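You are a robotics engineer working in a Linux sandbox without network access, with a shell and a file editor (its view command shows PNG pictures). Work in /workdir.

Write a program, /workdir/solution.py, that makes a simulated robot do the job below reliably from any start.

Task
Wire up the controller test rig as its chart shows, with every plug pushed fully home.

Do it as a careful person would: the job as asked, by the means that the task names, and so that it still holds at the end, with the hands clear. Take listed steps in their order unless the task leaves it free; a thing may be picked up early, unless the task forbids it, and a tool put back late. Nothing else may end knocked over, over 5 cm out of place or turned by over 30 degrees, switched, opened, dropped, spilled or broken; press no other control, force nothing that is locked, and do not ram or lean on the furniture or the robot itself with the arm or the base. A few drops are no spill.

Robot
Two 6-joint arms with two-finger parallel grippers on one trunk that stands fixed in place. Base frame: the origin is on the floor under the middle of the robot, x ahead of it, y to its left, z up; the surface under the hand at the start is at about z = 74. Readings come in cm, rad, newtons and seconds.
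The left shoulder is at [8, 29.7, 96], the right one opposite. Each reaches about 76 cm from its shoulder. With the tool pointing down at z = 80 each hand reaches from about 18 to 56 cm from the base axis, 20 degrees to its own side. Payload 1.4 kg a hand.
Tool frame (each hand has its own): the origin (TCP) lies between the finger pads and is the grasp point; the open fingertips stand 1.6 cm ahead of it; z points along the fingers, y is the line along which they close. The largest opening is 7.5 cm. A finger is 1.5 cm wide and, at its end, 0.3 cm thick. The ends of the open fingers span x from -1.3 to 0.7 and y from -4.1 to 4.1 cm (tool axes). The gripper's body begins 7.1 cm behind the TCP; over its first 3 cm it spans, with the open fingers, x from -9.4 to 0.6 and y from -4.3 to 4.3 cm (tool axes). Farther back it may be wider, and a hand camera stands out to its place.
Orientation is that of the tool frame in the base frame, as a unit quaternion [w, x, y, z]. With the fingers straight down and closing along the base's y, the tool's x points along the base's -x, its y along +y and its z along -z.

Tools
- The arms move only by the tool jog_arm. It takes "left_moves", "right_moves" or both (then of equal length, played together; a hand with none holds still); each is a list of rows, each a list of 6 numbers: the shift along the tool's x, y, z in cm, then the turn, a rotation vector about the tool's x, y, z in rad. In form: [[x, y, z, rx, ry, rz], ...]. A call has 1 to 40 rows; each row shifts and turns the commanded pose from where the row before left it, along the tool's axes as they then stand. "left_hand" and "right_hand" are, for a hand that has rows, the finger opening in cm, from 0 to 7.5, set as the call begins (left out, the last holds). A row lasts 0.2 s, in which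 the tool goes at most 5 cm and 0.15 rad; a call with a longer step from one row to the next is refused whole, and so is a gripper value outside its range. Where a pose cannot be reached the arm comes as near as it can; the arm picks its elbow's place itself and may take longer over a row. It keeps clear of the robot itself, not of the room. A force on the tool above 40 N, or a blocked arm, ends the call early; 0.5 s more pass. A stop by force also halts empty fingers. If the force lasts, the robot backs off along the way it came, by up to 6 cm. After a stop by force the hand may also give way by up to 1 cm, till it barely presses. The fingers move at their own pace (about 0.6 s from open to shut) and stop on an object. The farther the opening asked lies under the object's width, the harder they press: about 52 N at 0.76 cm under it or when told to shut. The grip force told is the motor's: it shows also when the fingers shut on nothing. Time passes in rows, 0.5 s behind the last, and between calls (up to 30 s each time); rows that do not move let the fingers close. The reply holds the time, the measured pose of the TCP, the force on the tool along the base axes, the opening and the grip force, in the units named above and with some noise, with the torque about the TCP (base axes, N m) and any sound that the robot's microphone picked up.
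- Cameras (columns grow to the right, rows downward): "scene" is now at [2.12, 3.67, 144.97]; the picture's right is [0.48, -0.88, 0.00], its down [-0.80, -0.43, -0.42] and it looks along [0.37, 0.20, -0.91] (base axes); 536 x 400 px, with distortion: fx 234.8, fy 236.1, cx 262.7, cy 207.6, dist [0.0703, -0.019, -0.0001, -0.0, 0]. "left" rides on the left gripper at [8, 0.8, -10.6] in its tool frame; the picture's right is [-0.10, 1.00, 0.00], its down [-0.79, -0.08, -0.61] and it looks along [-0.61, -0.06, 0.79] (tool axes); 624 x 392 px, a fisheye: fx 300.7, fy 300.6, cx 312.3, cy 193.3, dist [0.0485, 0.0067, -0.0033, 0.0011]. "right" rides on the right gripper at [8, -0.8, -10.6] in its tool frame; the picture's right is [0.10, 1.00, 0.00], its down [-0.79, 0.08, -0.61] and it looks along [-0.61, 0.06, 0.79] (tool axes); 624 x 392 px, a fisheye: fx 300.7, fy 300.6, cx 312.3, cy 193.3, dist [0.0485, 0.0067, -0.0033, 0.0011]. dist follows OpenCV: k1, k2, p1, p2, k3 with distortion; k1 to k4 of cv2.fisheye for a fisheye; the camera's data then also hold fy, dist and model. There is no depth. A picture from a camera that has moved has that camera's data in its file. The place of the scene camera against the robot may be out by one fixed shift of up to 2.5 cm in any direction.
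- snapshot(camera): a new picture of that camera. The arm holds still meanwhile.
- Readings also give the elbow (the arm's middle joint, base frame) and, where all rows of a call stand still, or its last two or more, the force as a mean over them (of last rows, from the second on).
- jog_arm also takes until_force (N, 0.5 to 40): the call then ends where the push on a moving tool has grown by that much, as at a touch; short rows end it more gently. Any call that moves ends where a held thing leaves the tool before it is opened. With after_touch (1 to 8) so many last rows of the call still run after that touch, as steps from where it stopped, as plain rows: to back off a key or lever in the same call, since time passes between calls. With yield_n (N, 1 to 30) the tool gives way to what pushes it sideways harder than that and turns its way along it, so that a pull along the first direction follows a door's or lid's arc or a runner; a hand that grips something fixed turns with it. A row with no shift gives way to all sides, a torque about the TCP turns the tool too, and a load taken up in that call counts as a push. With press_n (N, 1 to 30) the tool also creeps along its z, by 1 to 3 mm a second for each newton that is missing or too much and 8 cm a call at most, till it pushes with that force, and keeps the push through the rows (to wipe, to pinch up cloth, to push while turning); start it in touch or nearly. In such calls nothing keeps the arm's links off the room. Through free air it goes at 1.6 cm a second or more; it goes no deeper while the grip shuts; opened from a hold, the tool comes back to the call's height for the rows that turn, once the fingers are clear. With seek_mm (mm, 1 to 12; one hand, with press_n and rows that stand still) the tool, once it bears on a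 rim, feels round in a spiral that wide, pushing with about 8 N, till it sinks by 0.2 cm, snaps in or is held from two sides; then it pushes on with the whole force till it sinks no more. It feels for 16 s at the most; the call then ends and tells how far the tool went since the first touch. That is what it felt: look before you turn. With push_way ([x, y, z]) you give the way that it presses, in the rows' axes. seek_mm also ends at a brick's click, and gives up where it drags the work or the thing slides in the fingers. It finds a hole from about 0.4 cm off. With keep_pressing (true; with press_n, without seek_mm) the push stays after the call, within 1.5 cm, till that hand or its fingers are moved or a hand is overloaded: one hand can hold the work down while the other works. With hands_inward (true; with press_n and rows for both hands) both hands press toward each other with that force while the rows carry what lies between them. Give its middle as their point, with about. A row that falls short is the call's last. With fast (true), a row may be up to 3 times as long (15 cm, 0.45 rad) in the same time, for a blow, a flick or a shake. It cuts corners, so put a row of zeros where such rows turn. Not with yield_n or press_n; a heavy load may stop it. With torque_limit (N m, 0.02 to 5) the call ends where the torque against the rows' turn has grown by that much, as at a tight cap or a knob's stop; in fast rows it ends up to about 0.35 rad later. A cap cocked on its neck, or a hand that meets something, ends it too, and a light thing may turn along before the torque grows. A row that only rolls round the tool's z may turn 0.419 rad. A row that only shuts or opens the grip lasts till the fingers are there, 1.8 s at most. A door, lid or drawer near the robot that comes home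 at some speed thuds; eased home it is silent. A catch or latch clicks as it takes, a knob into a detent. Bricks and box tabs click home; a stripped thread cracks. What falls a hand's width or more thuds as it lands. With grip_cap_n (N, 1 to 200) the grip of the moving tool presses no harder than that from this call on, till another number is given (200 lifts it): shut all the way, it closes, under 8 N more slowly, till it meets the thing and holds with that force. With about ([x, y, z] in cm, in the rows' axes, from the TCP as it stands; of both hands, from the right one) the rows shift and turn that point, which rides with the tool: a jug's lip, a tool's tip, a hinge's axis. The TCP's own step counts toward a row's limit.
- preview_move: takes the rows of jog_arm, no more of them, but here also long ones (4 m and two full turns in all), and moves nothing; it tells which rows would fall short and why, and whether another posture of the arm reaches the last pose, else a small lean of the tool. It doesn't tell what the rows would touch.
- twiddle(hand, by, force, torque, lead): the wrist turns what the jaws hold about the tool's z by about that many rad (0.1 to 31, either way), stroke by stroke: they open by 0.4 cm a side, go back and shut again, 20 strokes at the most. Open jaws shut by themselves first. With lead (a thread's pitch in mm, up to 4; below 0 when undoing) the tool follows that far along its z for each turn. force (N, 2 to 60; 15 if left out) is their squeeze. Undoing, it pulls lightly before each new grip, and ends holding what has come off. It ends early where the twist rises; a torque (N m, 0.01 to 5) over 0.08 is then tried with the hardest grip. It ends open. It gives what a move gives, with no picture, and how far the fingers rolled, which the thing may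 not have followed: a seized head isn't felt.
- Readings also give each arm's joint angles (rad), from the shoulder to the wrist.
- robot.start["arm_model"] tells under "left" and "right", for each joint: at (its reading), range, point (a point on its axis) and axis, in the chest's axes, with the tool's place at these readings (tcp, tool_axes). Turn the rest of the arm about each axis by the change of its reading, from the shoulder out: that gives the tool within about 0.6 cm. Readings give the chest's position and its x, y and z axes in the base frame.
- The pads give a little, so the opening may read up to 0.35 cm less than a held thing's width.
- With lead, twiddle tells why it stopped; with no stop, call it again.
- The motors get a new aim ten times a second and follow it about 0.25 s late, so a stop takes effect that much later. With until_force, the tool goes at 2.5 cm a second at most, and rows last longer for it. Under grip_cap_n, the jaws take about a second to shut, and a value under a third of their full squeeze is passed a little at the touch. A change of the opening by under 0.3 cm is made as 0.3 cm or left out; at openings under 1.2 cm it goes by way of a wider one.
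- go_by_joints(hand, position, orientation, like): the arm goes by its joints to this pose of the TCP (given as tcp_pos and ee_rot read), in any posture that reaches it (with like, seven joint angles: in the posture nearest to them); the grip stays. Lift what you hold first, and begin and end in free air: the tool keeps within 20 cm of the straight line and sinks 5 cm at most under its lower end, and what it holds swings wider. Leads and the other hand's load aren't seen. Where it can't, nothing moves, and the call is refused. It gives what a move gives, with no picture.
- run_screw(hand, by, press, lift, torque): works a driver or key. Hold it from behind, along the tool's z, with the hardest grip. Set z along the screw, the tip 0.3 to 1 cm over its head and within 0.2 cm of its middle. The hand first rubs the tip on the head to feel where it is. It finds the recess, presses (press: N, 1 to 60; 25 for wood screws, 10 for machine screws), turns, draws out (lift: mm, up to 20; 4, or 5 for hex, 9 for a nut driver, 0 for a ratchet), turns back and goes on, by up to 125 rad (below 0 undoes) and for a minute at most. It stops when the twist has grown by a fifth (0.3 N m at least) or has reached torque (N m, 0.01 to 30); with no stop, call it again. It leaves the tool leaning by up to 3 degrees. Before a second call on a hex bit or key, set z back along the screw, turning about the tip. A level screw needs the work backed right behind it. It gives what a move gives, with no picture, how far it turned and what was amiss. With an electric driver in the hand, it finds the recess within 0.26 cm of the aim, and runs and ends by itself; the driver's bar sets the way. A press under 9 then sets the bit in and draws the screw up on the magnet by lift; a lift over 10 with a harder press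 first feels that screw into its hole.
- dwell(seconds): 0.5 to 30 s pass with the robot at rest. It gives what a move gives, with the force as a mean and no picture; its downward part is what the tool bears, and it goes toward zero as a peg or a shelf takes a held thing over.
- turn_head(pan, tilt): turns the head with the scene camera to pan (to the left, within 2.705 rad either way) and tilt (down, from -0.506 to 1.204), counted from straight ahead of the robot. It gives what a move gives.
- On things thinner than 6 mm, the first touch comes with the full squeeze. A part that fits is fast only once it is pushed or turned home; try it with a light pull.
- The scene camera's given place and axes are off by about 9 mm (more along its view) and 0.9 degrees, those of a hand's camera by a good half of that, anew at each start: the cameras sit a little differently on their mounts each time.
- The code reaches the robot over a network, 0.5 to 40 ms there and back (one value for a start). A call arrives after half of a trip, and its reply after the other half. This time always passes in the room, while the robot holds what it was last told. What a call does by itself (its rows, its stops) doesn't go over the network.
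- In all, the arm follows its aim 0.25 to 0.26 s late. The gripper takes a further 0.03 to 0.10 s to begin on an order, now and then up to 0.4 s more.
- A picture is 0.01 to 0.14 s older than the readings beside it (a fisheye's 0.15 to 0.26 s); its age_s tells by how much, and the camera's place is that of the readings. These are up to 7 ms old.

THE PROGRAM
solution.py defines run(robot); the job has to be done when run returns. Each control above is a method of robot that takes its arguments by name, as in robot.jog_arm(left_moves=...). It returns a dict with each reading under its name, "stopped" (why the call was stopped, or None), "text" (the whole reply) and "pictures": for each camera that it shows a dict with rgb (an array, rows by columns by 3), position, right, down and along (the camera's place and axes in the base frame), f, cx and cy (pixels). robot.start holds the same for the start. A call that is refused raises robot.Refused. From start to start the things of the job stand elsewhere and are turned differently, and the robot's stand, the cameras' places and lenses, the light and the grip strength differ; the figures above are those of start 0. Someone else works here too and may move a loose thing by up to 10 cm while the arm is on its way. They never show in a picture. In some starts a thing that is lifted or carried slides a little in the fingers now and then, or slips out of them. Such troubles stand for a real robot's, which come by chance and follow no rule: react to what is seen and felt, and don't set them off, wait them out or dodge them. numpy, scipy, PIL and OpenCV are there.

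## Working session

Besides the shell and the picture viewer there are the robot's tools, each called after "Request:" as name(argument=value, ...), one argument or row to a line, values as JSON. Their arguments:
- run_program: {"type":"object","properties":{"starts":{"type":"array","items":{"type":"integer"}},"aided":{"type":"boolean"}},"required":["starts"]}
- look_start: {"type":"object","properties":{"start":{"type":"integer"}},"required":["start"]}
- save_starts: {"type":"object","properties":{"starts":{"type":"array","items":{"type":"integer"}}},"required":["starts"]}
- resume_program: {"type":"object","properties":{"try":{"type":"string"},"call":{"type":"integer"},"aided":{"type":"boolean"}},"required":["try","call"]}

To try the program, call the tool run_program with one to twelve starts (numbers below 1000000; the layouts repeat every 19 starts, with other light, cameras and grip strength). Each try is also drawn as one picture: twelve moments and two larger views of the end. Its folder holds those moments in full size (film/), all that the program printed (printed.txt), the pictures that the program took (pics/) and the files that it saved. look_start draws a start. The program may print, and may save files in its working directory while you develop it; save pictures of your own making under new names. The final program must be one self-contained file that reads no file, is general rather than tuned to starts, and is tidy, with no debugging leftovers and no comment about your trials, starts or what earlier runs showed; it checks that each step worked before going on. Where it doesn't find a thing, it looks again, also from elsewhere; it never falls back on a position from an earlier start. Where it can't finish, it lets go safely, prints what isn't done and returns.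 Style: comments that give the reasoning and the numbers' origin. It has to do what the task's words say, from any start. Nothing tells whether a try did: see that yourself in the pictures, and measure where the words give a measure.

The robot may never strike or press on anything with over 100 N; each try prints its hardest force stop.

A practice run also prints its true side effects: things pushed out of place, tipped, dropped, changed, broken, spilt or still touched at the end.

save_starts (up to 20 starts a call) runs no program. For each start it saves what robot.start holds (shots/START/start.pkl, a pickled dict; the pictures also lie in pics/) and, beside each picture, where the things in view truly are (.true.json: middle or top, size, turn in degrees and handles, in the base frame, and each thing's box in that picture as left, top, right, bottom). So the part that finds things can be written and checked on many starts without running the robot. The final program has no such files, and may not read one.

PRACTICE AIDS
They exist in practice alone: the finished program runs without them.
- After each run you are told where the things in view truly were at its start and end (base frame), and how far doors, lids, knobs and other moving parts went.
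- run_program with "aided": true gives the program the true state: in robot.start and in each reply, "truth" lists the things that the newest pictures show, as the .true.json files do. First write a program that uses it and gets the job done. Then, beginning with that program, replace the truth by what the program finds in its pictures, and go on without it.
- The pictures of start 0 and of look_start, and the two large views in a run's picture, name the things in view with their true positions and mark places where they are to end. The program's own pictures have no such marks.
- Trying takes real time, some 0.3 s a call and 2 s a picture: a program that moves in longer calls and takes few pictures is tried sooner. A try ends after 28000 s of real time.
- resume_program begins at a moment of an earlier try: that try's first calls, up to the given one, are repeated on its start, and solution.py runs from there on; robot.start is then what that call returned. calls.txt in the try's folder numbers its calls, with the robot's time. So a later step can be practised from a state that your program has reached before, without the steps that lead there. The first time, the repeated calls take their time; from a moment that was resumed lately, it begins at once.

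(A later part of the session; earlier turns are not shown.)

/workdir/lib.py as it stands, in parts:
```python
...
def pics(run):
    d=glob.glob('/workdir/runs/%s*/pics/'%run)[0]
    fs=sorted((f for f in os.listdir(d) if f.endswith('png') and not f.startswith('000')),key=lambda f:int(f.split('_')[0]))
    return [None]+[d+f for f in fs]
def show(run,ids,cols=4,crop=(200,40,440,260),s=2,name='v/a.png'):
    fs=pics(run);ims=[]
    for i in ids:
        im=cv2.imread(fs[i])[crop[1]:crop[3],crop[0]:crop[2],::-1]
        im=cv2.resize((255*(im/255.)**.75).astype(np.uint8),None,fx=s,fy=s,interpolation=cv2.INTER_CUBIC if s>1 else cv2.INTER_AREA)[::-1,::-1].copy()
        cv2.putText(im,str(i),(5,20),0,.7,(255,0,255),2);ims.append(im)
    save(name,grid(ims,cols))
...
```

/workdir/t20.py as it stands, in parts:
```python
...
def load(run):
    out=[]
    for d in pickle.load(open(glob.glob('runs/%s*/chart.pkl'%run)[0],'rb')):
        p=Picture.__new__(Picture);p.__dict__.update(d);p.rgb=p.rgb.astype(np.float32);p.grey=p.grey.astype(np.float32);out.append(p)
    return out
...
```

Request:
run_program(
  starts=[641221,596211,788112,768296,235632,121006,559888,381593,180365,116716],
)

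```text
start 641221: the program ran to its end; ended at 687 s after 456 calls; force stops 0; side effects: none; picture: runs/042_start641221/film.png
truly, at the start (base frame, cm): green lead middle [29.1, 30.7, 74.3]; green audio plug middle [34.9, 40.9, 74.5], turned -51.0 degrees; green audio plug middle [40.7, 34.2, 74.5], turned -54.0 degrees; yellow lead middle [27.5, 22.3, 74.3]; yellow slim data plug middle [39.0, 25.5, 74.5], turned -95.0 degrees; yellow wide data plug middle [37.4, 16.2, 74.5], turned -99.0 degrees; red lead middle [27.4, 6.3, 74.2]; red barrel plug middle [37.8, 11.9, 74.6], turned -84.0 degrees; red barrel plug middle [38.6, 2.8, 74.6], turned -84.0 degrees; blue lead middle [30.9, -5.4, 74.2]; blue video plug middle [42.0, -1.4, 74.6], turned -93.0 degrees; blue video plug middle [41.5, -10.6, 74.6], turned -93.0 degrees; door lever middle [8.9, 52.2, 102.1], turned to -0.0 degrees (shut 0.0, open 40.0); stick module carton middle [37.0, -28.6, 75.0], turned -90.0 degrees; battery carton middle [46.0, -28.6, 74.9], turned -90.0 degrees; spares box left side middle [29.0, -37.2, 74.1], turned to 0.0 degrees (shut 90.0, open 0.0)
truly, at the end (base frame, cm): green lead middle [36.4, 30.8, 75.7]; green audio plug middle [47.1, 38.0, 77.2], turned -90.0 degrees; green audio plug middle [47.1, 23.7, 77.2], turned -90.0 degrees; yellow lead middle [36.7, 23.2, 75.5]; yellow slim data plug middle [46.7, 31.7, 77.2], turned -90.0 degrees; yellow wide data plug middle [46.8, 14.5, 77.2], turned -90.0 degrees; red lead middle [36.2, 3.7, 75.6]; red barrel plug middle [46.9, 9.9, 77.2], turned -90.0 degrees; red barrel plug middle [46.9, -2.1, 77.2], turned -90.0 degrees; blue lead middle [36.5, -2.6, 75.5]; blue video plug middle [46.8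, 5.3, 77.2], turned -90.0 degrees; blue video plug middle [46.8, -10.5, 77.2], turned -90.0 degrees; stick module carton middle [37.0, -28.6, 75.0], turned -90.0 degrees; battery carton middle [46.0, -28.6, 74.9], turned -90.0 degrees; spares box left back ear middle [37.3, -37.2, 74.1], turned to 0.0 degrees (shut 90.0, open 0.0); door lever middle [8.9, 52.2, 102.1], turned to -0.0 degrees (shut 0.0, open 40.0)
truly, parts that move: door lever turns from 0 (shut) to 40 (open) degrees: -0 at the start, -0 to -0 on the way, -0 at the end; spares box left side turns from 90 (shut) to 0 (open) degrees: 0 at the start, 0 to 0 on the way, 0 at the end; spares box left back ear turns from 90 (shut) to 0 (open) degrees: 0 at the start, 0 to 0 on the way, 0 at the end; spares box left lid wing turns from 90 (shut) to 0 (open) degrees: 0 at the start, 0 to 0 on the way, 0 at the end
All plugs are home.

start 596211: the program ran to its end; ended at 831 s after 529 calls; force stops 0; side effects: none; picture: runs/042_start596211/film.png
truly, at the start (base frame, cm): green lead middle [23.5, 33.4, 74.2]; green audio plug middle [34.2, 39.0, 74.5], turned -85.0 degrees; green audio plug middle [35.0, 29.9, 74.5], turned -85.0 degrees; yellow lead middle [28.9, 24.7, 74.5]; yellow slim data plug middle [40.8, 24.0, 74.5], turned -123.0 degrees; yellow wide data plug middle [35.9, 16.3, 74.5], turned -123.0 degrees; red lead middle [32.5, 14.6, 74.2]; red barrel plug middle [44.1, 17.0, 74.6], turned -101.0 degrees; red barrel plug middle [42.3, 8.0, 74.6], turned -101.0 degrees; blue lead middle [25.2, -3.5, 74.2]; blue video plug middle [31.9, 6.2, 74.6], turned -58.0 degrees; blue video plug middle [36.8, -1.6, 74.6], turned -58.0 degrees; stick module carton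 middle [37.0, -28.6, 75.0], turned -90.0 degrees; door lever middle [8.9, 52.2, 102.1], turned to -0.0 degrees (shut 0.0, open 40.0); battery carton middle [46.0, -28.6, 74.9], turned -90.0 degrees; spares box left side middle [29.0, -37.2, 74.1], turned to 0.0 degrees (shut 90.0, open 0.0)
truly, at the end (base frame, cm): green lead middle [36.4, 30.9, 75.6]; green audio plug middle [47.1, 38.0, 77.2], turned -90.0 degrees; green audio plug middle [47.1, 23.7, 77.2], turned -90.0 degrees; yellow lead middle [36.9, 22.0, 75.7]; yellow slim data plug middle [46.7, 31.7, 77.2], turned -88.0 degrees; yellow wide data plug middle [46.8, 14.5, 77.1], turned -89.0 degrees; red lead middle [36.2, 3.8, 75.6]; red barrel plug middle [46.9, 9.9, 77.2], turned -90.0 degrees; red barrel plug middle [46.9, -2.1, 77.2], turned -90.0 degrees; blue lead middle [36.5, -2.6, 75.5]; blue video plug middle [46.8, 5.3, 77.2], turned -90.0 degrees; blue video plug middle [46.8, -10.5, 77.2], turned -90.0 degrees; stick module carton middle [37.0, -28.6, 75.0], turned -90.0 degrees; battery carton middle [46.0, -28.6, 74.9], turned -90.0 degrees; door lever middle [8.9, 52.2, 102.1], turned to -0.0 degrees (shut 0.0, open 40.0); spares box left back ear middle [37.3, -37.2, 74.1], turned to 0.0 degrees (shut 90.0, open 0.0)
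truly, parts that move: door lever turns from 0 (shut) to 40 (open) degrees: -0 at the start, -0 to -0 on the way, -0 at the end; spares box left side turns from 90 (shut) to 0 (open) degrees: 0 at the start, 0 to 0 on the way, 0 at the end; spares box left back ear turns from 90 (shut) to 0 (open) degrees: 0 at the start, 0 to 0 on the way, 0 at the end; spares box left lid wing turns from 90 (shut) to 0 (open) degrees: 0 at the start, 0 to 0 on the way, 0 at the end
All plugs are home.

start 788112: the program ran to its end; ended at 627 s after 421 calls; force stops 0; side effects: none; picture: runs/042_start788112/film.png
truly, at the start (base frame, cm): green lead middle [25.0, 28.3, 74.2]; green audio plug middle [32.4, 37.7, 74.5], turned -61.0 degrees; green audio plug middle [36.9, 29.7, 74.5], turned -61.0 degrees; yellow lead middle [32.4, 25.9, 74.7]; yellow slim data plug middle [44.0, 25.7, 74.5], turned -115.0 degrees; yellow wide data plug middle [40.2, 17.3, 74.5], turned -115.0 degrees; red lead middle [27.1, 2.7, 74.2]; red barrel plug middle [35.9, 10.6, 74.6], turned -71.0 degrees; red barrel plug middle [38.9, 1.9, 74.6], turned -71.0 degrees; blue lead middle [29.9, -14.6, 74.2]; blue video plug middle [38.6, -6.7, 74.6], turned -71.0 degrees; blue video plug middle [41.6, -15.3, 74.6], turned -71.0 degrees; door lever middle [8.9, 52.2, 102.1], turned to -0.0 degrees (shut 0.0, open 40.0); stick module carton middle [37.0, -28.6, 75.0], turned -90.0 degrees; battery carton middle [46.0, -28.6, 74.9], turned -90.0 degrees; spares box left side middle [29.0, -37.2, 74.1], turned to 0.0 degrees (shut 90.0, open 0.0)
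truly, at the end (base frame, cm): green lead middle [36.4, 30.7, 75.6]; green audio plug middle [47.1, 38.0, 77.2], turned -89.0 degrees; green audio plug middle [47.1, 23.7, 77.2], turned -90.0 degrees; yellow lead middle [36.7, 23.0, 75.8]; yellow slim data plug middle [46.7, 31.7, 77.2], turned -90.0 degrees; yellow wide data plug middle [46.8, 14.5, 77.2], turned -90.0 degrees; red lead middle [36.2, 4.0, 75.6]; red barrel plug middle [46.9, 9.9, 77.2], turned -90.0 degrees; red barrel plug middle [46.9, -2.1, 77.2], turned -90.0 degrees; blue lead middle [36.5, -2.5, 75.6]; blue video plug middle [46.8, 5.3, 77.2], turned -90.0 degrees; blue video plug middle [46.8, -10.5, 77.2], turned -90.0 degrees; stick module carton middle [37.0, -28.6, 75.0], turned -90.0 degrees; battery carton middle [46.0, -28.6, 74.9], turned -90.0 degrees; door lever middle [8.9, 52.2, 102.1], turned to -0.0 degrees (shut 0.0, open 40.0); spares box left back ear middle [37.3, -37.2, 74.1], turned to 0.0 degrees (shut 90.0, open 0.0)
truly, parts that move: door lever turns from 0 (shut) to 40 (open) degrees: -0 at the start, -0 to -0 on the way, -0 at the end; spares box left side turns from 90 (shut) to 0 (open) degrees: 0 at the start, 0 to 0 on the way, 0 at the end; spares box left back ear turns from 90 (shut) to 0 (open) degrees: 0 at the start, 0 to 0 on the way, 0 at the end; spares box left lid wing turns from 90 (shut) to 0 (open) degrees: 0 at the start, 0 to 0 on the way, 0 at the end
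green lead: the left arm did not get where it was sent
All plugs are home.

start 768296: the program ran to its end; ended at 679 s after 450 calls; force stops 0; side effects: none; picture: runs/042_start768296/film.png
truly, at the start (base frame, cm): green lead middle [31.0, 40.4, 74.2]; green audio plug middle [38.9, 49.5, 74.5], turned -63.0 degrees; green audio plug middle [43.0, 41.3, 74.5], turned -63.0 degrees; yellow lead middle [28.6, 29.5, 74.4]; yellow slim data plug middle [39.4, 35.0, 74.5], turned -80.0 degrees; yellow wide data plug middle [39.2, 26.1, 74.5], turned -82.0 degrees; red lead middle [30.3, 20.3, 74.3]; red barrel plug middle [42.0, 18.3, 74.6], turned -121.0 degrees; red barrel plug middle [37.1, 10.8, 74.6], turned -121.0 degrees; blue lead middle [32.5, 4.7, 74.2]; blue video plug middle [43.2, 9.8, 74.6], turned -87.0 degrees; blue video plug middle [43.6, 0.6, 74.6], turned -87.0 degrees; stick module carton middle [37.0, -18.6, 75.0], turned -90.0 degrees; battery carton middle [46.0, -18.6, 74.9], turned -90.0 degrees; spares box left side middle [29.0, -27.2, 74.1], turned to 0.0 degrees (shut 90.0, open 0.0); spares box left front ear middle [20.5, -27.2, 74.1], turned to -0.0 degrees (shut 90.0, open 0.0)
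truly, at the end (base frame, cm): green lead middle [36.4, 40.8, 75.6]; green audio plug middle [47.1, 48.0, 77.2], turned -90.0 degrees; green audio plug middle [47.1, 33.7, 77.2], turned -90.0 degrees; yellow lead middle [36.6, 33.1, 75.7]; yellow slim data plug middle [46.7, 41.7, 77.2], turned -90.0 degrees; yellow wide data plug middle [46.9, 24.5, 77.2], turned -90.0 degrees; red lead middle [36.2, 14.0, 75.6]; red barrel plug middle [46.9, 19.9, 77.2], turned -90.0 degrees; red barrel plug middle [46.9, 7.9, 77.2], turned -90.0 degrees; blue lead middle [36.5, 7.6, 75.6]; blue video plug middle [46.8, 15.3, 77.2], turned -90.0 degrees; blue video plug middle [46.8, -0.5, 77.2], turned -91.0 degrees; stick module carton middle [37.0, -18.6, 75.0], turned -90.0 degrees; battery carton middle [46.0, -18.6, 74.9], turned -90.0 degrees; spares box left back ear middle [37.3, -27.2, 74.1], turned to 0.0 degrees (shut 90.0, open 0.0); spares box left side middle [29.0, -27.2, 74.1], turned to 0.0 degrees (shut 90.0, open 0.0)
truly, parts that move: spares box left side turns from 90 (shut) to 0 (open) degrees: 0 at the start, 0 to 0 on the way, 0 at the end; spares box left front ear turns from 90 (shut) to 0 (open) degrees: -0 at the start, -0 to -0 on the way, -0 at the end; spares box left back ear turns from 90 (shut) to 0 (open) degrees: 0 at the start, 0 to 0 on the way, 0 at the end; spares box left lid wing turns from 90 (shut) to 0 (open) degrees: 0 at the start, 0 to 0 on the way, 0 at the end
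All plugs are home.

start 235632: the program ran to its end; ended at 752 s after 480 calls; force stops 0; side effects: none; picture: runs/042_start235632/film.png
truly, at the start (base frame, cm): green lead middle [25.1, 37.2, 74.2]; green audio plug middle [36.7, 40.3, 74.5], turned -98.0 degrees; green audio plug middle [35.5, 31.2, 74.5], turned -98.0 degrees; yellow lead middle [32.4, 20.5, 74.2]; yellow slim data plug middle [42.2, 26.8, 74.5], turned -80.0 degrees; yellow wide data plug middle [43.9, 17.8, 74.5], turned -80.0 degrees; red lead middle [27.2, 15.0, 74.4]; red barrel plug middle [38.9, 13.9, 74.6], turned -118.0 degrees; red barrel plug middle [34.6, 5.6, 74.6], turned -120.0 degrees; blue lead middle [26.7, -8.2, 74.2]; blue video plug middle [36.0, -0.9, 74.6], turned -75.0 degrees; blue video plug middle [38.3, -9.8, 74.6], turned -75.0 degrees; door lever middle [8.9, 52.2, 102.1], turned to -0.0 degrees (shut 0.0, open 40.0); stick module carton middle [37.0, -28.6, 75.0], turned -90.0 degrees; battery carton middle [46.0, -28.6, 74.9], turned -90.0 degrees; spares box left side middle [29.0, -37.2, 74.1], turned to 0.0 degrees (shut 90.0, open 0.0)
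truly, at the end (base frame, cm): green lead middle [36.4, 30.8, 75.6]; green audio plug middle [47.1, 38.0, 77.2], turned -90.0 degrees; green audio plug middle [47.1, 23.7, 77.2], turned -90.0 degrees; yellow lead middle [36.6, 23.0, 75.5]; yellow slim data plug middle [46.7, 31.7, 77.2], turned -89.0 degrees; yellow wide data plug middle [46.8, 14.5, 77.1], turned -90.0 degrees; red lead middle [36.2, 3.8, 75.6]; red barrel plug middle [46.9, 9.9, 77.2], turned -90.0 degrees; red barrel plug middle [46.9, -2.1, 77.2], turned -90.0 degrees; blue lead middle [36.5, -2.6, 75.4]; blue video plug middle [46.8, 5.3, 77.1], turned -90.0 degrees; blue video plug middle [46.8, -10.5, 77.2], turned -90.0 degrees; stick module carton middle [37.0, -28.6, 75.0], turned -90.0 degrees; battery carton middle [46.0, -28.6, 74.9], turned -90.0 degrees; door lever middle [8.9, 52.2, 102.1], turned to -0.0 degrees (shut 0.0, open 40.0); spares box left back ear middle [37.3, -37.2, 74.1], turned to 0.0 degrees (shut 90.0, open 0.0)
truly, parts that move: door lever turns from 0 (shut) to 40 (open) degrees: -0 at the start, -0 to -0 on the way, -0 at the end; spares box left side turns from 90 (shut) to 0 (open) degrees: 0 at the start, 0 to 0 on the way, 0 at the end; spares box left back ear turns from 90 (shut) to 0 (open) degrees: 0 at the start, 0 to 0 on the way, 0 at the end; spares box left lid wing turns from 90 (shut) to 0 (open) degrees: 0 at the start, 0 to 0 on the way, 0 at the end
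All plugs are home.

start 121006: the program ran to its end; ended at 650 s after 426 calls; force stops 0; side effects: none; picture: runs/042_start121006/film.png
truly, at the start (base frame, cm): green lead middle [31.7, 40.3, 74.2]; green audio plug middle [43.5, 42.3, 74.5], turned -103.0 degrees; green audio plug middle [41.5, 33.3, 74.5], turned -103.0 degrees; yellow lead middle [25.6, 21.7, 74.4]; yellow slim data plug middle [36.9, 26.3, 74.5], turned -90.0 degrees; yellow wide data plug middle [35.8, 16.7, 74.6], turned -89.0 degrees; red lead middle [32.5, 15.2, 74.2]; red barrel plug middle [43.7, 19.1, 74.6], turned -94.0 degrees; red barrel plug middle [43.1, 10.0, 74.6], turned -94.0 degrees; blue lead middle [29.4, -12.1, 74.2]; blue video plug middle [37.1, -3.2, 74.6], turned -64.0 degrees; blue video plug middle [41.1, -11.5, 74.6], turned -64.0 degrees; door lever middle [8.9, 52.2, 102.1], turned to -0.0 degrees (shut 0.0, open 40.0); stick module carton middle [37.0, -28.6, 75.0], turned -90.0 degrees; battery carton middle [46.0, -28.6, 74.9], turned -90.0 degrees; spares box left side middle [29.0, -37.2, 74.1], turned to 0.0 degrees (shut 90.0, open 0.0)
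truly, at the end (base frame, cm): green lead middle [36.4, 30.7, 75.7]; green audio plug middle [47.1, 38.0, 77.2], turned -89.0 degrees; green audio plug middle [47.1, 23.7, 77.2], turned -90.0 degrees; yellow lead middle [37.4, 20.7, 75.9]; yellow slim data plug middle [46.7, 31.7, 77.2], turned -90.0 degrees; yellow wide data plug middle [46.8, 14.5, 77.2], turned -90.0 degrees; red lead middle [36.9, 6.2, 75.7]; red barrel plug middle [46.9, 9.9, 77.2], turned -90.0 degrees; red barrel plug middle [46.9, -2.1, 77.2], turned -90.0 degrees; blue lead middle [36.5, -2.5, 75.5]; blue video plug middle [46.8, 5.3, 77.2], turned -90.0 degrees; blue video plug middle [46.8, -10.5, 77.2], turned -91.0 degrees; stick module carton middle [37.0, -28.6, 75.0], turned -90.0 degrees; battery carton middle [46.0, -28.6, 74.9], turned -90.0 degrees; door lever middle [8.9, 52.2, 102.1], turned to -0.0 degrees (shut 0.0, open 40.0); spares box left back ear middle [37.3, -37.2, 74.1], turned to 0.0 degrees (shut 90.0, open 0.0)
truly, parts that move: door lever turns from 0 (shut) to 40 (open) degrees: -0 at the start, -0 to -0 on the way, -0 at the end; spares box left side turns from 90 (shut) to 0 (open) degrees: 0 at the start, 0 to 0 on the way, 0 at the end; spares box left back ear turns from 90 (shut) to 0 (open) degrees: 0 at the start, 0 to 0 on the way, 0 at the end; spares box left lid wing turns from 90 (shut) to 0 (open) degrees: 0 at the start, 0 to 0 on the way, 0 at the end
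All plugs are home.

start 559888: the program ran to its end; ended at 693 s after 461 calls; force stops 0; side effects: none; picture: runs/042_start559888/film.png
truly, at the start (base frame, cm): green lead middle [24.6, 22.9, 74.3]; green audio plug middle [33.2, 31.1, 74.5], turned -68.0 degrees; green audio plug middle [36.4, 23.4, 74.6], turned -66.0 degrees; yellow lead middle [30.0, 23.6, 74.3]; yellow slim data plug middle [40.9, 27.5, 74.5], turned -94.0 degrees; yellow wide data plug middle [40.6, 18.3, 74.5], turned -92.0 degrees; red lead middle [26.8, 11.3, 74.2]; red barrel plug middle [38.5, 12.9, 74.6], turned -105.0 degrees; red barrel plug middle [36.1, 4.0, 74.6], turned -105.0 degrees; blue lead middle [31.4, -6.0, 74.2]; blue video plug middle [42.8, -2.8, 74.6], turned -97.0 degrees; blue video plug middle [41.6, -11.9, 74.6], turned -97.0 degrees; door lever middle [8.9, 52.2, 102.1], turned to -0.0 degrees (shut 0.0, open 40.0); stick module carton middle [37.0, -28.6, 75.0], turned -90.0 degrees; battery carton middle [46.0, -28.6, 74.9], turned -90.0 degrees; spares box left side middle [29.0, -37.2, 74.1], turned to 0.0 degrees (shut 90.0, open 0.0)
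truly, at the end (base frame, cm): green lead middle [36.4, 30.7, 75.6]; green audio plug middle [47.1, 38.0, 77.2], turned -90.0 degrees; green audio plug middle [47.1, 23.7, 77.2], turned -90.0 degrees; yellow lead middle [36.6, 23.0, 75.5]; yellow slim data plug middle [46.7, 31.7, 77.2], turned -90.0 degrees; yellow wide data plug middle [46.8, 14.5, 77.2], turned -90.0 degrees; red lead middle [36.2, 3.8, 75.6]; red barrel plug middle [46.9, 9.9, 77.2], turned -90.0 degrees; red barrel plug middle [46.9, -2.1, 77.2], turned -90.0 degrees; blue lead middle [36.5, -2.6, 75.5]; blue video plug middle [46.8, 5.3, 77.2], turned -90.0 degrees; blue video plug middle [46.8, -10.5, 77.2], turned -90.0 degrees; stick module carton middle [37.0, -28.6, 75.0], turned -90.0 degrees; battery carton middle [46.0, -28.6, 74.9], turned -90.0 degrees; door lever middle [8.9, 52.2, 102.1], turned to -0.0 degrees (shut 0.0, open 40.0); spares box left back ear middle [37.3, -37.2, 74.1], turned to 0.0 degrees (shut 90.0, open 0.0)
truly, parts that move: door lever turns from 0 (shut) to 40 (open) degrees: -0 at the start, -0 to -0 on the way, -0 at the end; spares box left side turns from 90 (shut) to 0 (open) degrees: 0 at the start, 0 to 0 on the way, 0 at the end; spares box left back ear turns from 90 (shut) to 0 (open) degrees: 0 at the start, 0 to 0 on the way, 0 at the end; spares box left lid wing turns from 90 (shut) to 0 (open) degrees: 0 at the start, 0 to 0 on the way, 0 at the end
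All plugs are home.

start 381593: the program ran to its end; ended at 693 s after 457 calls; force stops 0; side effects: none; picture: runs/042_start381593/film.png
truly, at the start (base frame, cm): green lead middle [30.3, 41.5, 74.2]; green audio plug middle [42.2, 39.6, 74.5], turned -122.0 degrees; green audio plug middle [37.3, 31.7, 74.5], turned -122.0 degrees; yellow lead middle [26.7, 16.5, 74.3]; yellow slim data plug middle [34.5, 25.2, 74.5], turned -65.0 degrees; yellow wide data plug middle [38.5, 16.9, 74.5], turned -64.0 degrees; red lead middle [26.6, 10.3, 74.3]; red barrel plug middle [38.2, 11.5, 74.6], turned -109.0 degrees; red barrel plug middle [35.8, 2.6, 74.6], turned -107.0 degrees; blue lead middle [27.5, -14.5, 74.2]; blue video plug middle [35.7, -6.1, 74.6], turned -67.0 degrees; blue video plug middle [39.3, -14.6, 74.6], turned -67.0 degrees; door lever middle [8.9, 52.2, 102.1], turned to -0.0 degrees (shut 0.0, open 40.0); stick module carton middle [37.0, -28.6, 75.0], turned -90.0 degrees; battery carton middle [46.0, -28.6, 74.9], turned -90.0 degrees; spares box left side middle [29.0, -37.2, 74.1], turned to 0.0 degrees (shut 90.0, open 0.0)
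truly, at the end (base frame, cm): green lead middle [36.4, 30.9, 75.6]; green audio plug middle [47.1, 38.0, 77.2], turned -90.0 degrees; green audio plug middle [47.1, 23.7, 77.2], turned -90.0 degrees; yellow lead middle [36.6, 23.0, 75.6]; yellow slim data plug middle [46.7, 31.7, 77.2], turned -89.0 degrees; yellow wide data plug middle [46.8, 14.5, 77.2], turned -90.0 degrees; red lead middle [36.2, 3.9, 75.6]; red barrel plug middle [46.9, 9.9, 77.2], turned -90.0 degrees; red barrel plug middle [46.9, -2.1, 77.2], turned -90.0 degrees; blue lead middle [36.5, -2.4, 75.7]; blue video plug middle [46.8, 5.3, 77.2], turned -90.0 degrees; blue video plug middle [46.8, -10.5, 77.2], turned -91.0 degrees; stick module carton middle [37.0, -28.6, 75.0], turned -90.0 degrees; battery carton middle [46.0, -28.6, 74.9], turned -90.0 degrees; door lever middle [8.9, 52.2, 102.1], turned to -0.0 degrees (shut 0.0, open 40.0); spares box left back ear middle [37.3, -37.2, 74.1], turned to 0.0 degrees (shut 90.0, open 0.0)
truly, parts that move: door lever turns from 0 (shut) to 40 (open) degrees: -0 at the start, -0 to -0 on the way, -0 at the end; spares box left side turns from 90 (shut) to 0 (open) degrees: 0 at the start, 0 to 0 on the way, 0 at the end; spares box left back ear turns from 90 (shut) to 0 (open) degrees: 0 at the start, 0 to 0 on the way, 0 at the end; spares box left lid wing turns from 90 (shut) to 0 (open) degrees: 0 at the start, 0 to 0 on the way, 0 at the end
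All plugs are home.

start 180365: the program ran to its end; ended at 665 s after 462 calls; force stops 0; side effects: none; picture: runs/042_start180365/film.png
truly, at the start (base frame, cm): green lead middle [25.8, 31.9, 74.2]; green audio plug middle [36.4, 37.6, 74.5], turned -84.0 degrees; green audio plug middle [37.3, 28.5, 74.5], turned -84.0 degrees; yellow lead middle [23.7, 17.5, 74.2]; yellow slim data plug middle [35.8, 23.5, 74.5], turned -75.0 degrees; yellow wide data plug middle [32.9, 13.2, 74.5], turned -83.0 degrees; red lead middle [26.5, 6.2, 74.2]; red barrel plug middle [36.8, 8.8, 74.6], turned -105.0 degrees; red barrel plug middle [37.8, 0.9, 74.6], turned -96.0 degrees; blue lead middle [30.7, -7.0, 74.2]; blue video plug middle [42.5, -6.7, 74.6], turned -112.0 degrees; blue video plug middle [39.2, -15.2, 74.6], turned -112.0 degrees; door lever middle [8.9, 52.2, 102.1], turned to -0.0 degrees (shut 0.0, open 40.0); stick module carton middle [37.0, -28.6, 75.0], turned -90.0 degrees; battery carton middle [46.0, -28.6, 74.9], turned -90.0 degrees; spares box left side middle [29.0, -37.2, 74.1], turned to 0.0 degrees (shut 90.0, open 0.0)
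truly, at the end (base frame, cm): green lead middle [36.4, 30.7, 75.6]; green audio plug middle [47.1, 38.0, 77.2], turned -90.0 degrees; green audio plug middle [47.1, 23.7, 77.2], turned -90.0 degrees; yellow lead middle [36.7, 23.1, 75.5]; yellow slim data plug middle [46.7, 31.7, 77.2], turned -90.0 degrees; yellow wide data plug middle [46.8, 14.5, 77.2], turned -90.0 degrees; red lead middle [36.2, 3.8, 75.5]; red barrel plug middle [46.9, 9.9, 77.2], turned -90.0 degrees; red barrel plug middle [46.9, -2.1, 77.1], turned -90.0 degrees; blue lead middle [36.5, -2.5, 75.7]; blue video plug middle [46.8, 5.3, 77.2], turned -91.0 degrees; blue video plug middle [46.8, -10.5, 77.2], turned -90.0 degrees; stick module carton middle [37.0, -28.6, 75.0], turned -90.0 degrees; battery carton middle [46.0, -28.6, 74.9], turned -90.0 degrees; door lever middle [8.9, 52.2, 102.1], turned to -0.0 degrees (shut 0.0, open 40.0); spares box left back ear middle [37.3, -37.2, 74.1], turned to 0.0 degrees (shut 90.0, open 0.0)
truly, parts that move: door lever turns from 0 (shut) to 40 (open) degrees: -0 at the start, -0 to -0 on the way, -0 at the end; spares box left side turns from 90 (shut) to 0 (open) degrees: 0 at the start, 0 to 0 on the way, 0 at the end; spares box left back ear turns from 90 (shut) to 0 (open) degrees: 0 at the start, 0 to 0 on the way, 0 at the end; spares box left lid wing turns from 90 (shut) to 0 (open) degrees: 0 at the start, 0 to 0 on the way, 0 at the end
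All plugs are home.

start 116716: the program ran to its end; ended at 595 s after 399 calls; force stops 0; side effects: none; picture: runs/042_start116716/film.png
truly, at the start (base frame, cm): green lead middle [24.9, 32.6, 74.4]; green audio plug middle [36.2, 37.3, 74.5], turned -89.0 degrees; green audio plug middle [35.8, 27.7, 74.5], turned -91.0 degrees; yellow lead middle [30.5, 25.6, 74.2]; yellow slim data plug middle [42.0, 27.7, 74.5], turned -106.0 degrees; yellow wide data plug middle [40.0, 18.5, 74.5], turned -103.0 degrees; red lead middle [28.7, 2.0, 74.2]; red barrel plug middle [38.0, 9.2, 74.6], turned -75.0 degrees; red barrel plug middle [40.4, 0.3, 74.6], turned -75.0 degrees; blue lead middle [31.3, -9.0, 74.2]; blue video plug middle [42.1, -4.3, 74.6], turned -90.0 degrees; blue video plug middle [42.1, -13.5, 74.6], turned -90.0 degrees; door lever middle [8.9, 52.2, 102.1], turned to -0.0 degrees (shut 0.0, open 40.0); stick module carton middle [37.0, -28.6, 75.0], turned -90.0 degrees; battery carton middle [46.0, -28.6, 74.9], turned -90.0 degrees; spares box left side middle [29.0, -37.2, 74.1], turned to 0.0 degrees (shut 90.0, open 0.0)
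truly, at the end (base frame, cm): green lead middle [36.4, 30.8, 75.6]; green audio plug middle [47.1, 38.0, 77.2], turned -90.0 degrees; green audio plug middle [47.1, 23.7, 77.2], turned -90.0 degrees; yellow lead middle [36.7, 23.2, 75.5]; yellow slim data plug middle [46.7, 31.7, 77.2], turned -90.0 degrees; yellow wide data plug middle [46.8, 14.5, 77.1], turned -90.0 degrees; red lead middle [36.2, 4.0, 75.6]; red barrel plug middle [46.9, 9.9, 77.2], turned -90.0 degrees; red barrel plug middle [46.9, -2.1, 77.2], turned -90.0 degrees; blue lead middle [36.5, -2.6, 75.7]; blue video plug middle [46.8, 5.3, 77.2], turned -90.0 degrees; blue video plug middle [46.8, -10.5, 77.2], turned -90.0 degrees; stick module carton middle [37.0, -28.6, 75.0], turned -90.0 degrees; battery carton middle [46.0, -28.6, 74.9], turned -90.0 degrees; door lever middle [8.9, 52.2, 102.1], turned to -0.0 degrees (shut 0.0, open 40.0); spares box left back ear middle [37.3, -37.2, 74.1], turned to 0.0 degrees (shut 90.0, open 0.0)
truly, parts that move: door lever turns from 0 (shut) to 40 (open) degrees: -0 at the start, -0 to -0 on the way, -0 at the end; spares box left side turns from 90 (shut) to 0 (open) degrees: 0 at the start, 0 to 0 on the way, 0 at the end; spares box left back ear turns from 90 (shut) to 0 (open) degrees: 0 at the start, 0 to 0 on the way, 0 at the end; spares box left lid wing turns from 90 (shut) to 0 (open) degrees: 0 at the start, 0 to 0 on the way, 0 at the end
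All plugs are home.
```

View /workdir/runs/042_start788112/film.png

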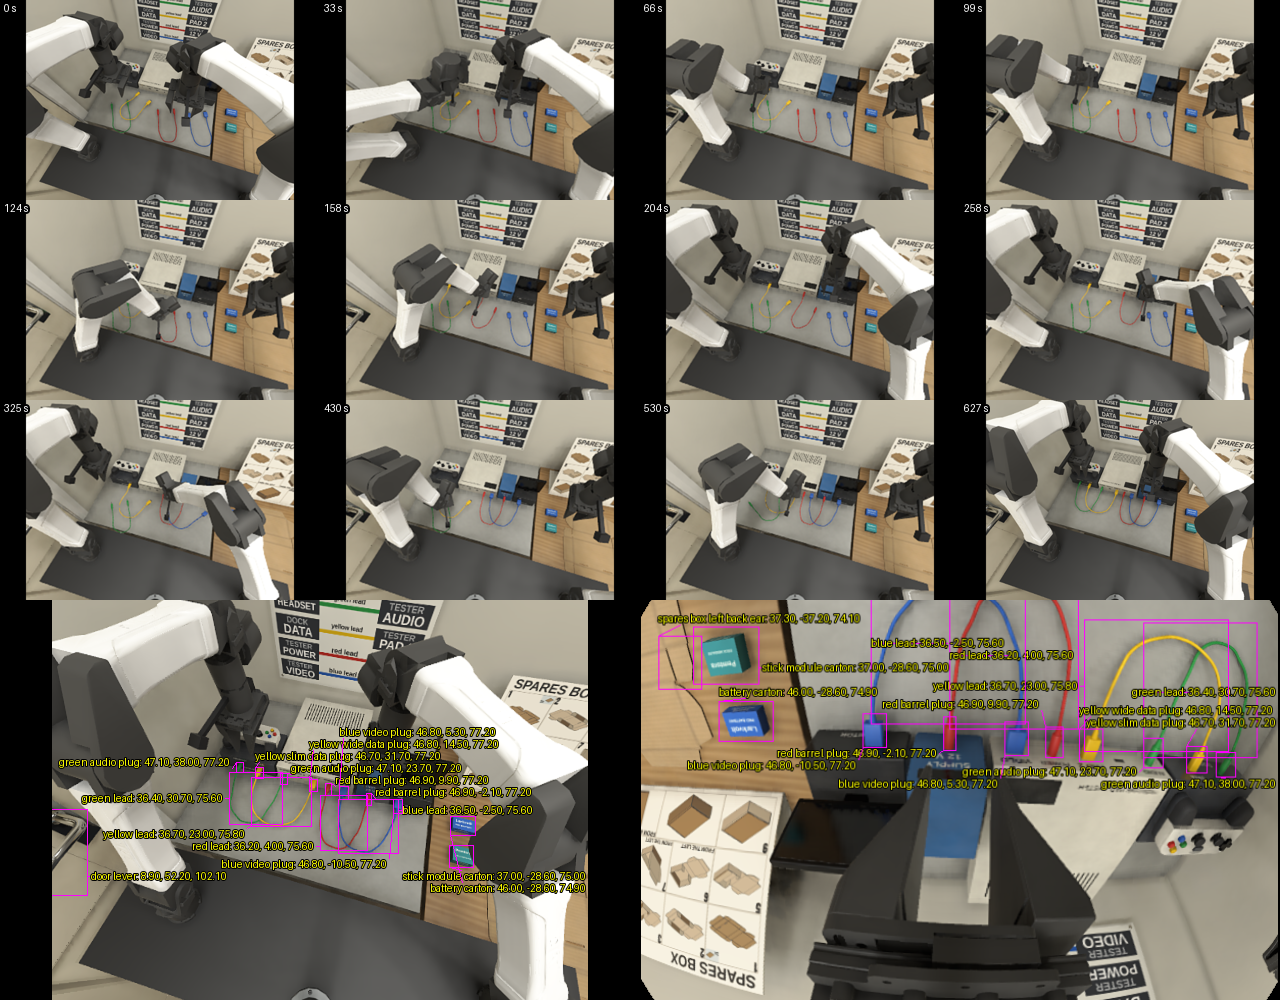

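```bash
cd /workdir && ls runs/042_start788112 && sed -n 1,130p runs/042_start788112/calls.txt | cut -c1-230; grep -n "did not get" -B25 -A5 src/p3_arm.py
```

```text
calls.txt
film
film.png
pics
printed.txt
solution.py
1 1.1 s jog_arm
2 3.1 s jog_arm
3 4.6 s jog_arm
4 4.6 s snapshot
5 10.9 s jog_arm
6 10.9 s snapshot
7 12.3 s jog_arm
8 12.3 s snapshot
9 13.6 s jog_arm
10 15.9 s jog_arm
11 15.9 s snapshot
12 21.9 s jog_arm
13 21.9 s snapshot
14 23.2 s jog_arm
15 23.2 s snapshot
16 25.1 s jog_arm
17 27.8 s jog_arm
18 27.9 s snapshot
19 30.5 s jog_arm
20 30.6 s snapshot
21 33.1 s jog_arm
22 35.8 s jog_arm
23 35.8 s snapshot
24 36.0 s snapshot
25 45.6 s jog_arm
26 45.7 s preview_move
27 48.2 s jog_arm
28 48.2 s snapshot
29 51.9 s jog_arm
30 51.9 s snapshot
31 55.5 s jog_arm
32 55.5 s snapshot
33 59.0 s jog_arm
34 59.0 s snapshot
35 60.7 s jog_arm
36 60.7 s snapshot
37 62.2 s jog_arm
38 62.2 s snapshot
39 63.9 s jog_arm
40 63.9 s snapshot
41 65.9 s jog_arm
42 65.9 s snapshot
43 69.5 s jog_arm
44 69.5 s snapshot
45 73.0 s jog_arm
46 73.0 s snapshot
47 76.5 s jog_arm
48 76.5 s snapshot
49 79.6 s jog_arm
50 79.6 s snapshot
51 82.7 s jog_arm
52 82.7 s snapshot
53 86.4 s jog_arm
54 86.4 s snapshot
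55 90.1 s jog_arm
56 90.1 s snapshot
57 93.8 s jog_arm
58 93.8 s snapshot
59 95.8 s jog_arm
60 97.2 s jog_arm
61 98.1 s jog_arm
62 99.4 s jog_arm
63 100.9 s jog_arm
64 102.9 s jog_arm
65 105.2 s jog_arm
66 105.2 s snapshot
67 105.4 s snapshot
68 111.2 s jog_arm
69 111.3 s preview_move
70 111.3 s preview_move
71 113.8 s jog_arm
72 113.9 s snapshot
73 117.6 s jog_arm
74 117.6 s snapshot
75 121.1 s jog_arm
76 121.1 s snapshot
77 122.9 s jog_arm
78 122.9 s snapshot
79 124.4 s jog_arm
80 124.4 s snapshot
81 126.3 s jog_arm
82 126.3 s snapshot
83 128.0 s jog_arm
84 128.0 s snapshot
85 131.8 s jog_arm
86 131.8 s snapshot
87 135.3 s jog_arm
88 135.3 s snapshot
89 138.8 s jog_arm
90 138.8 s snapshot
91 141.9 s jog_arm
92 141.9 s snapshot
93 145.0 s jog_arm
94 145.0 s snapshot
95 148.4 s jog_arm
96 148.4 s snapshot
97 151.9 s jog_arm
98 151.9 s snapshot
99 155.3 s jog_arm
100 155.3 s snapshot
101 158.2 s jog_arm
102 158.2 s snapshot
103 160.1 s jog_arm
104 161.6 s jog_arm
105 162.9 s jog_arm
106 164.2 s jog_arm
107 165.8 s jog_arm
108 168.1 s jog_arm
109 170.4 s jog_arm
110 170.4 s snapshot
111 170.6 s snapshot
112 176.4 s jog_arm
113 176.4 s preview_move
114 178.9 s jog_arm
115 178.9 s snapshot
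116 182.8 s jog_arm
117 182.8 s snapshot
118 183.7 s jog_arm
119 184.6 s jog_arm
120 185.9 s jog_arm
121 187.8 s jog_arm
122 190.0 s jog_arm
123 192.3 s jog_arm
124 192.3 s snapshot
125 192.5 s snapshot
126 197.2 s jog_arm
127 198.5 s jog_arm
128 198.6 s snapshot
129 198.7 s snapshot
130 204.0 s jog_arm
161-    def send(self, commands, pace=4.0, rest=2, **options):
162-        """Go through commands; the rows of rest let the arm stop before a picture is taken."""
163-        return self.jog(self.rows(commands, pace) + [STILL] * rest, **options)
164-
165-    def settling(self, goal, point):
166-        """Commands that rock the tool less and less about a point of it (tool frame), and end at the goal.
167-
168-        This works every joint loose from its friction, so the tool comes to rest within
169-        0.6 mm of its aim; without it, small corrections do nothing and then overshoot.
170-        """
171-        command = self.aim(goal)
172-        centre = place(command, point)
173-        spins = [turn([0, angle, angle]) for angle in np.repeat([.04, -.028, .018, -.01, .004], 2)]
174-        return [pose(centre - spin @ centre, spin) @ command for spin in spins] + [command]
175-
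176-    def move(self, *goals, about=None, **options):
177-        """Go through goals in free air; with about, settle that point exactly on the last."""
178-        commands = [self.aim(goal) for goal in goals] + ([] if about is None else self.settling(goals[-1], about))
179-        stopped = self.send(commands, **options)
180-        miss = difference(self.command, self.read())
181-        log(self, 'lag', D(miss))  #DBG
182-        # Rows are steps, so this corrects the next move. Friction makes a single miss 1 to 2 mm unsure.
183-        self.command = nudged(self.command, -.6 * miss)
184-        if stopped or np.linalg.norm(miss[:3]) > 2.5:
185-            log(self, 'MISS', D(miss), self.tool()[:3, 3], self.angles())  #DBG
186:            raise Trouble(f"the {self.side} arm did not get where it was sent")
187-
188-    def allows(self, goal):
189-        """Whether the joints reach this pose, with the wrist's motors (3.6 cm in radius) off the wall."""
190-        command = self.aim(goal)
191-        angles = self.chain.solve(command, self.angles())
```

```bash
cd /workdir && ls runs/042_start788112/pics | grep png | sed -n 45,62p; cat lib.py | head -40; sed -n 100,160p src/p3_arm.py; sed -n 186,230p src/p3_arm.py
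```

```text
118_left.png
120_left.png
123_left.png
132_left.png
133_right.png
138_left.png
140_left.png
148_left.png
149_right.png
152_left.png
153_right.png
158_right.png
160_right.png
162_right.png
165_right.png
167_right.png
169_right.png
171_right.png
import pickle,json,time,glob,sys,os
for f in sorted(glob.glob('/workdir/src/p*.py')): exec(compile(open(f).read(),f,'exec'))
np.set_printoptions(precision=2,suppress=True,linewidth=170)
def loadpic(png):
    d=json.load(open(png[:-4]+'.json'));d['rgb']=cv2.imread(png)[...,::-1];return Picture(d)
def save(n,rgb): cv2.imwrite(n,np.ascontiguousarray(np.clip(rgb,0,255).astype(np.uint8)[...,::-1]))
def D(d): return np.r_[d[:3]*10,np.degrees(d[3:])]
def zoom(p,centre,pts=(),half=(50,40),s=5,gamma=.8):
    M=np.array([[-s,0,(centre[0]+half[0])*s],[0,-s,(centre[1]+half[1])*s]],float)
    im=cv2.warpAffine((255*(p.rgb/255.)**gamma).astype(np.uint8),M,(2*half[0]*s,2*half[1]*s),flags=cv2.INTER_CUBIC)
    for P,col in pts:
        for q in np.reshape(P,(-1,2)):
            u=M@np.r_[q,1];cv2.circle(im,(int(u[0]*4),int(u[1]*4)),4,col,-1,cv2.LINE_AA,2)
    return im
def grid(ims,cols):
    ims=list(ims);ims+=[ims[0]*0]*(-len(ims)%cols)
    return np.vstack([np.hstack(ims[i:i+cols]) for i in range(0,len(ims),cols)])
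def plot(series,w=640,h=160,title=''):
    im=np.full((h,w,3),255,np.uint8);lo=min(np.min(s) for s in series);hi=max(np.max(s) for s in series)+1e-9
    cols=[(0,0,220),(230,120,0),(0,150,0),(200,0,0)]
    y0=int(h-8-(0-lo)/(hi-lo)*(h-16));cv2.line(im,(0,y0),(w,y0),(200,200,200))
    for s,c in zip(series,cols):
        P=np.c_[45+np.arange(len(s))/max(len(s)-1,1)*(w-50),h-8-(np.array(s)-lo)/(hi-lo)*(h-16)].astype(np.int32)
        cv2.polylines(im,[P],False,c,1,cv2.LINE_AA)
        for p in P: cv2.circle(im,tuple(map(int,p)),1,c,-1)
    for t,y in ((f'{hi:.2f} {title}',12),(f'{lo:.2f}',h-4)): cv2.putText(im,t,(0,y),0,.4,(0,0,0))
    im[-1]=0;return im
def pics(run):
    d=glob.glob('/workdir/runs/%s*/pics/'%run)[0]
    fs=sorted((f for f in os.listdir(d) if f.endswith('png') and not f.startswith('000')),key=lambda f:int(f.split('_')[0]))
    return [None]+[d+f for f in fs]
def show(run,ids,cols=4,crop=(200,40,440,260),s=2,name='v/a.png'):
    fs=pics(run);ims=[]
    for i in ids:
        im=cv2.imread(fs[i])[crop[1]:crop[3],crop[0]:crop[2],::-1]
        im=cv2.resize((255*(im/255.)**.75).astype(np.uint8),None,fx=s,fy=s,interpolation=cv2.INTER_CUBIC if s>1 else cv2.INTER_AREA)[::-1,::-1].copy()
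        cv2.putText(im,str(i),(5,20),0,.7,(255,0,255),2);ims.append(im)
    save(name,grid(ims,cols))
def log(*a): pass
def draw_top(*a): pass

    def error(self, read):
        return self.slopes(read) @ self.offsets + self.residue

    def learn(self, picture):
        """Take in a located picture, as a Kalman filter does."""
        read = picture.read @ inverse(self.given_mount)
        seen, slopes = difference(picture.pose @ inverse(self.mount), self.frame @ read), self.slopes(read)
        if picture.marks >= 8:
            gain = self.doubt @ slopes.T @ inverse(slopes @ self.doubt @ slopes.T + self.SCATTER)
            self.offsets = self.offsets + gain @ (seen - slopes @ self.offsets)
            self.doubt = self.doubt - gain @ slopes @ self.doubt
        self.residue = seen - slopes @ self.offsets

    def tool(self):
        return nudged(self.frame @ self.read(), self.error(self.read()))

    def aim(self, goal):
        """The command (base frame) that brings the tool to a goal."""
        read = true = inverse(self.frame) @ goal
        for _ in range(3):
            read = nudged(true, -self.error(read))
        return read

    def loaded(self, goal, force, point):
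        """The command that holds the tool at a goal while it exerts a force at a point (tool frame).

        A command that merely lies ahead of the tool would bend the soft wrist and
        turn the push downward, so each joint is led by its own share of the load.
        """
        angles = self.chain.solve(self.aim(goal), self.angles())
        torques = self.chain.forward(angles)[1].T @ np.r_[force, np.cross(goal[:3, :3] @ point, force)]
        return self.chain.forward(angles + torques / self.STIFFNESS)[0]

    def rows(self, commands, pace):
        """Rows that lead from the present command through the given ones, pace cm at most each."""
        rows = []
        for start, end in zip([self.command] + commands, commands):
            step = difference(end, start)
            count = int(max(np.linalg.norm(step[:3]) / pace, np.linalg.norm(step[3:]) / .14)) + 1
            for k in range(count):
                axes = nudged(start, step * k / count)[:3, :3]
                rows.append(np.r_[step[:3] @ axes, step[3:] @ axes] / count)
        return rows

    def jog(self, rows, opening=None, **options):
        """Run rows and keep track of the commanded pose; returns why they were stopped."""
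        if len(rows) > 40:
            return self.jog(rows[:40], opening, **options) or self.jog(rows[40:], **options)
        options[self.side + "_moves"] = [row.tolist() for row in rows]
        if opening is not None:
            options[self.side + "_hand"] = float(opening)
        self.reply = self.robot.jog_arm(**options)
        self.sounds += str(self.reply.get("heard", ""))
        command = functools.reduce(np.matmul, [pose(row[:3], turn(row[3:])) for row in rows], self.command)
        stopped = self.reply["stopped"] or ("out of reach" if "out of reach" in self.reply["text"] else None)
        # A call that ends early makes the measured pose the commanded one.
        self.command = self.read() if stopped else command
        log(self, 'jog', len(rows), opening, stopped)  #DBG
        return stopped

            raise Trouble(f"the {self.side} arm did not get where it was sent")

    def allows(self, goal):
        """Whether the joints reach this pose, with the wrist's motors (3.6 cm in radius) off the wall."""
        command = self.aim(goal)
        angles = self.chain.solve(command, self.angles())
        wrist = place(goal @ inverse(command), self.chain.wrist(angles))
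        return self.chain.allows(command, angles) and wrist[:, 1].max() + 3.6 < WALL

    def perch(self, x, y, lean, **options):
        """Go high over the mat. The wrist's pitch runs out up there, so it may stay lower and nearer its shoulder."""
        shoulder = place(self.frame @ self.chain.chest, self.chain.point[0])[1]
        goals = (pose([x - .3 * k, np.clip(shoulder, y - k, y + k), 20 - .45 * k], hand_axes(lean + .5 * k))
                 for k in range(18))
        self.residue = STILL
        goal = next(filter(self.allows, goals), self.tool())
        self.send([self.aim(goal)], **options)

    def grip(self, opening):
        self.jog([STILL] * 3, opening)
        return float(self.reading("finger_gap"))

    def reaches(self, *goals):
        """Whether the arm can go through these goals without meeting its limits or the robot."""
        rows = self.rows([self.aim(goal) for goal in goals], 8.0)
        if len(rows) > 40:
            return False
        reply = self.robot.preview_move(**{self.side + "_moves": [row.tolist() for row in rows]})
        log(self, 'preview', reply["text"][:200])  #DBG
        return "fall short" not in reply["text"]

    def snapshot(self):
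        reply = self.robot.snapshot(camera=self.side)
        self.sounds += str(reply.get("heard", ""))
        return Picture(reply["pictures"][self.side], self.mat)

    def look(self):
        """A picture, placed in the rig frame by the landmarks if enough of them show."""
        picture = self.snapshot()
        read = picture.read @ inverse(self.given_mount)
        guess = nudged(self.frame @ read, self.error(read)) @ self.mount
        picture.pose = guess.copy()
        slopes = self.slopes(read)
        slack = np.sqrt(np.diag(slopes @ self.doubt @ slopes.T + 3 * self.SCATTER)).reshape(2, 3).max(1)
        picture.marks = locate(picture, slack)
```

```bash
cd /workdir && cat > /tmp/q.py <<'E'
from lib import *
fs=pics('042_start788112')
for i in range(40,52):
    d=json.load(open(fs[i][:-4]+'.json'))
    print(i,os.path.basename(fs[i]),np.round(d['position'],1),np.round(d['along'],2))
show('042_start788112',[45,46,47],cols=3,crop=(0,0,624,392),s=.9)
E
PYTHONPATH=/workdir python /tmp/q.py; ls runs/042_start788112/film; cat runs/042_start788112/printed.txt
```

```text
00_0s.png
01_33s.png
02_66s.png
03_99s.png
04_124s.png
05_158s.png
06_204s.png
07_258s.png
08_325s.png
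09_430s.png
10_530s.png
11_627s.png
green lead: the left arm did not get where it was sent
All plugs are home.Traceback (most recent call last):
  File "/tmp/q.py", line 1, in <module>
    from lib import *
  File "/workdir/lib.py", line 2, in <module>
    for f in sorted(glob.glob('/workdir/src/p*.py')): exec(compile(open(f).read(),f,'exec'))
                                                      ~~~~^^^^^^^^^^^^^^^^^^^^^^^^^^^^^^^^^^
  File "/workdir/src/p1_view.py", line 18, in <module>
    import cv2
ModuleNotFoundError: No module named 'cv2'
```

View /workdir/v/a.png

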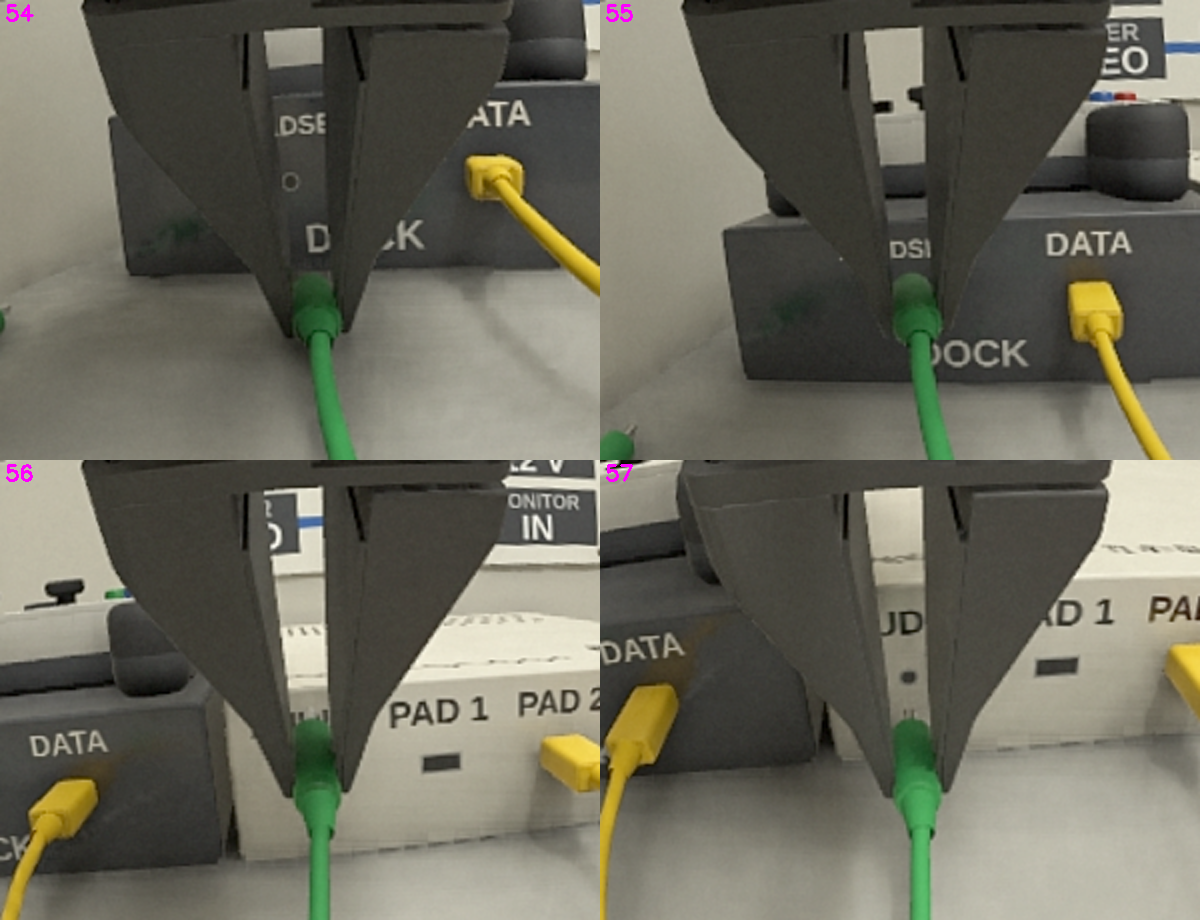

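```bash
cd /workdir && cp /tmp/q.py q_tmp.py && python q_tmp.py
```

```text
40 113_left.png [32.1 10.6 81.1] [ 0.98 -0.06 -0.19]
41 116_left.png [32.4 10.6 81.3] [ 0.98 -0.06 -0.2 ]
42 118_left.png [32.6 10.6 81.3] [ 0.98 -0.06 -0.19]
43 120_left.png [33.  10.6 81.3] [ 0.98 -0.06 -0.18]
44 123_left.png [33.1 10.7 81.4] [ 0.98 -0.07 -0.2 ]
45 132_left.png [ 23.1  31.4 107.4] [ 0.65 -0.07 -0.75]
46 133_right.png [ 22.6  -2.  107.6] [ 0.66  0.07 -0.74]
47 138_left.png [23.1 31.1 83.7] [ 0.89  0.4  -0.23]
48 140_left.png [19.5 31.3 80.4] [ 0.88  0.42 -0.22]
49 148_left.png [ 22.9  31.4 107.4] [ 0.65 -0.07 -0.76]
50 149_right.png [ 22.7  -2.  107.9] [ 0.66  0.08 -0.75]
51 152_left.png [ 30.5  29.6 107.5] [ 0.65 -0.09 -0.76]
```

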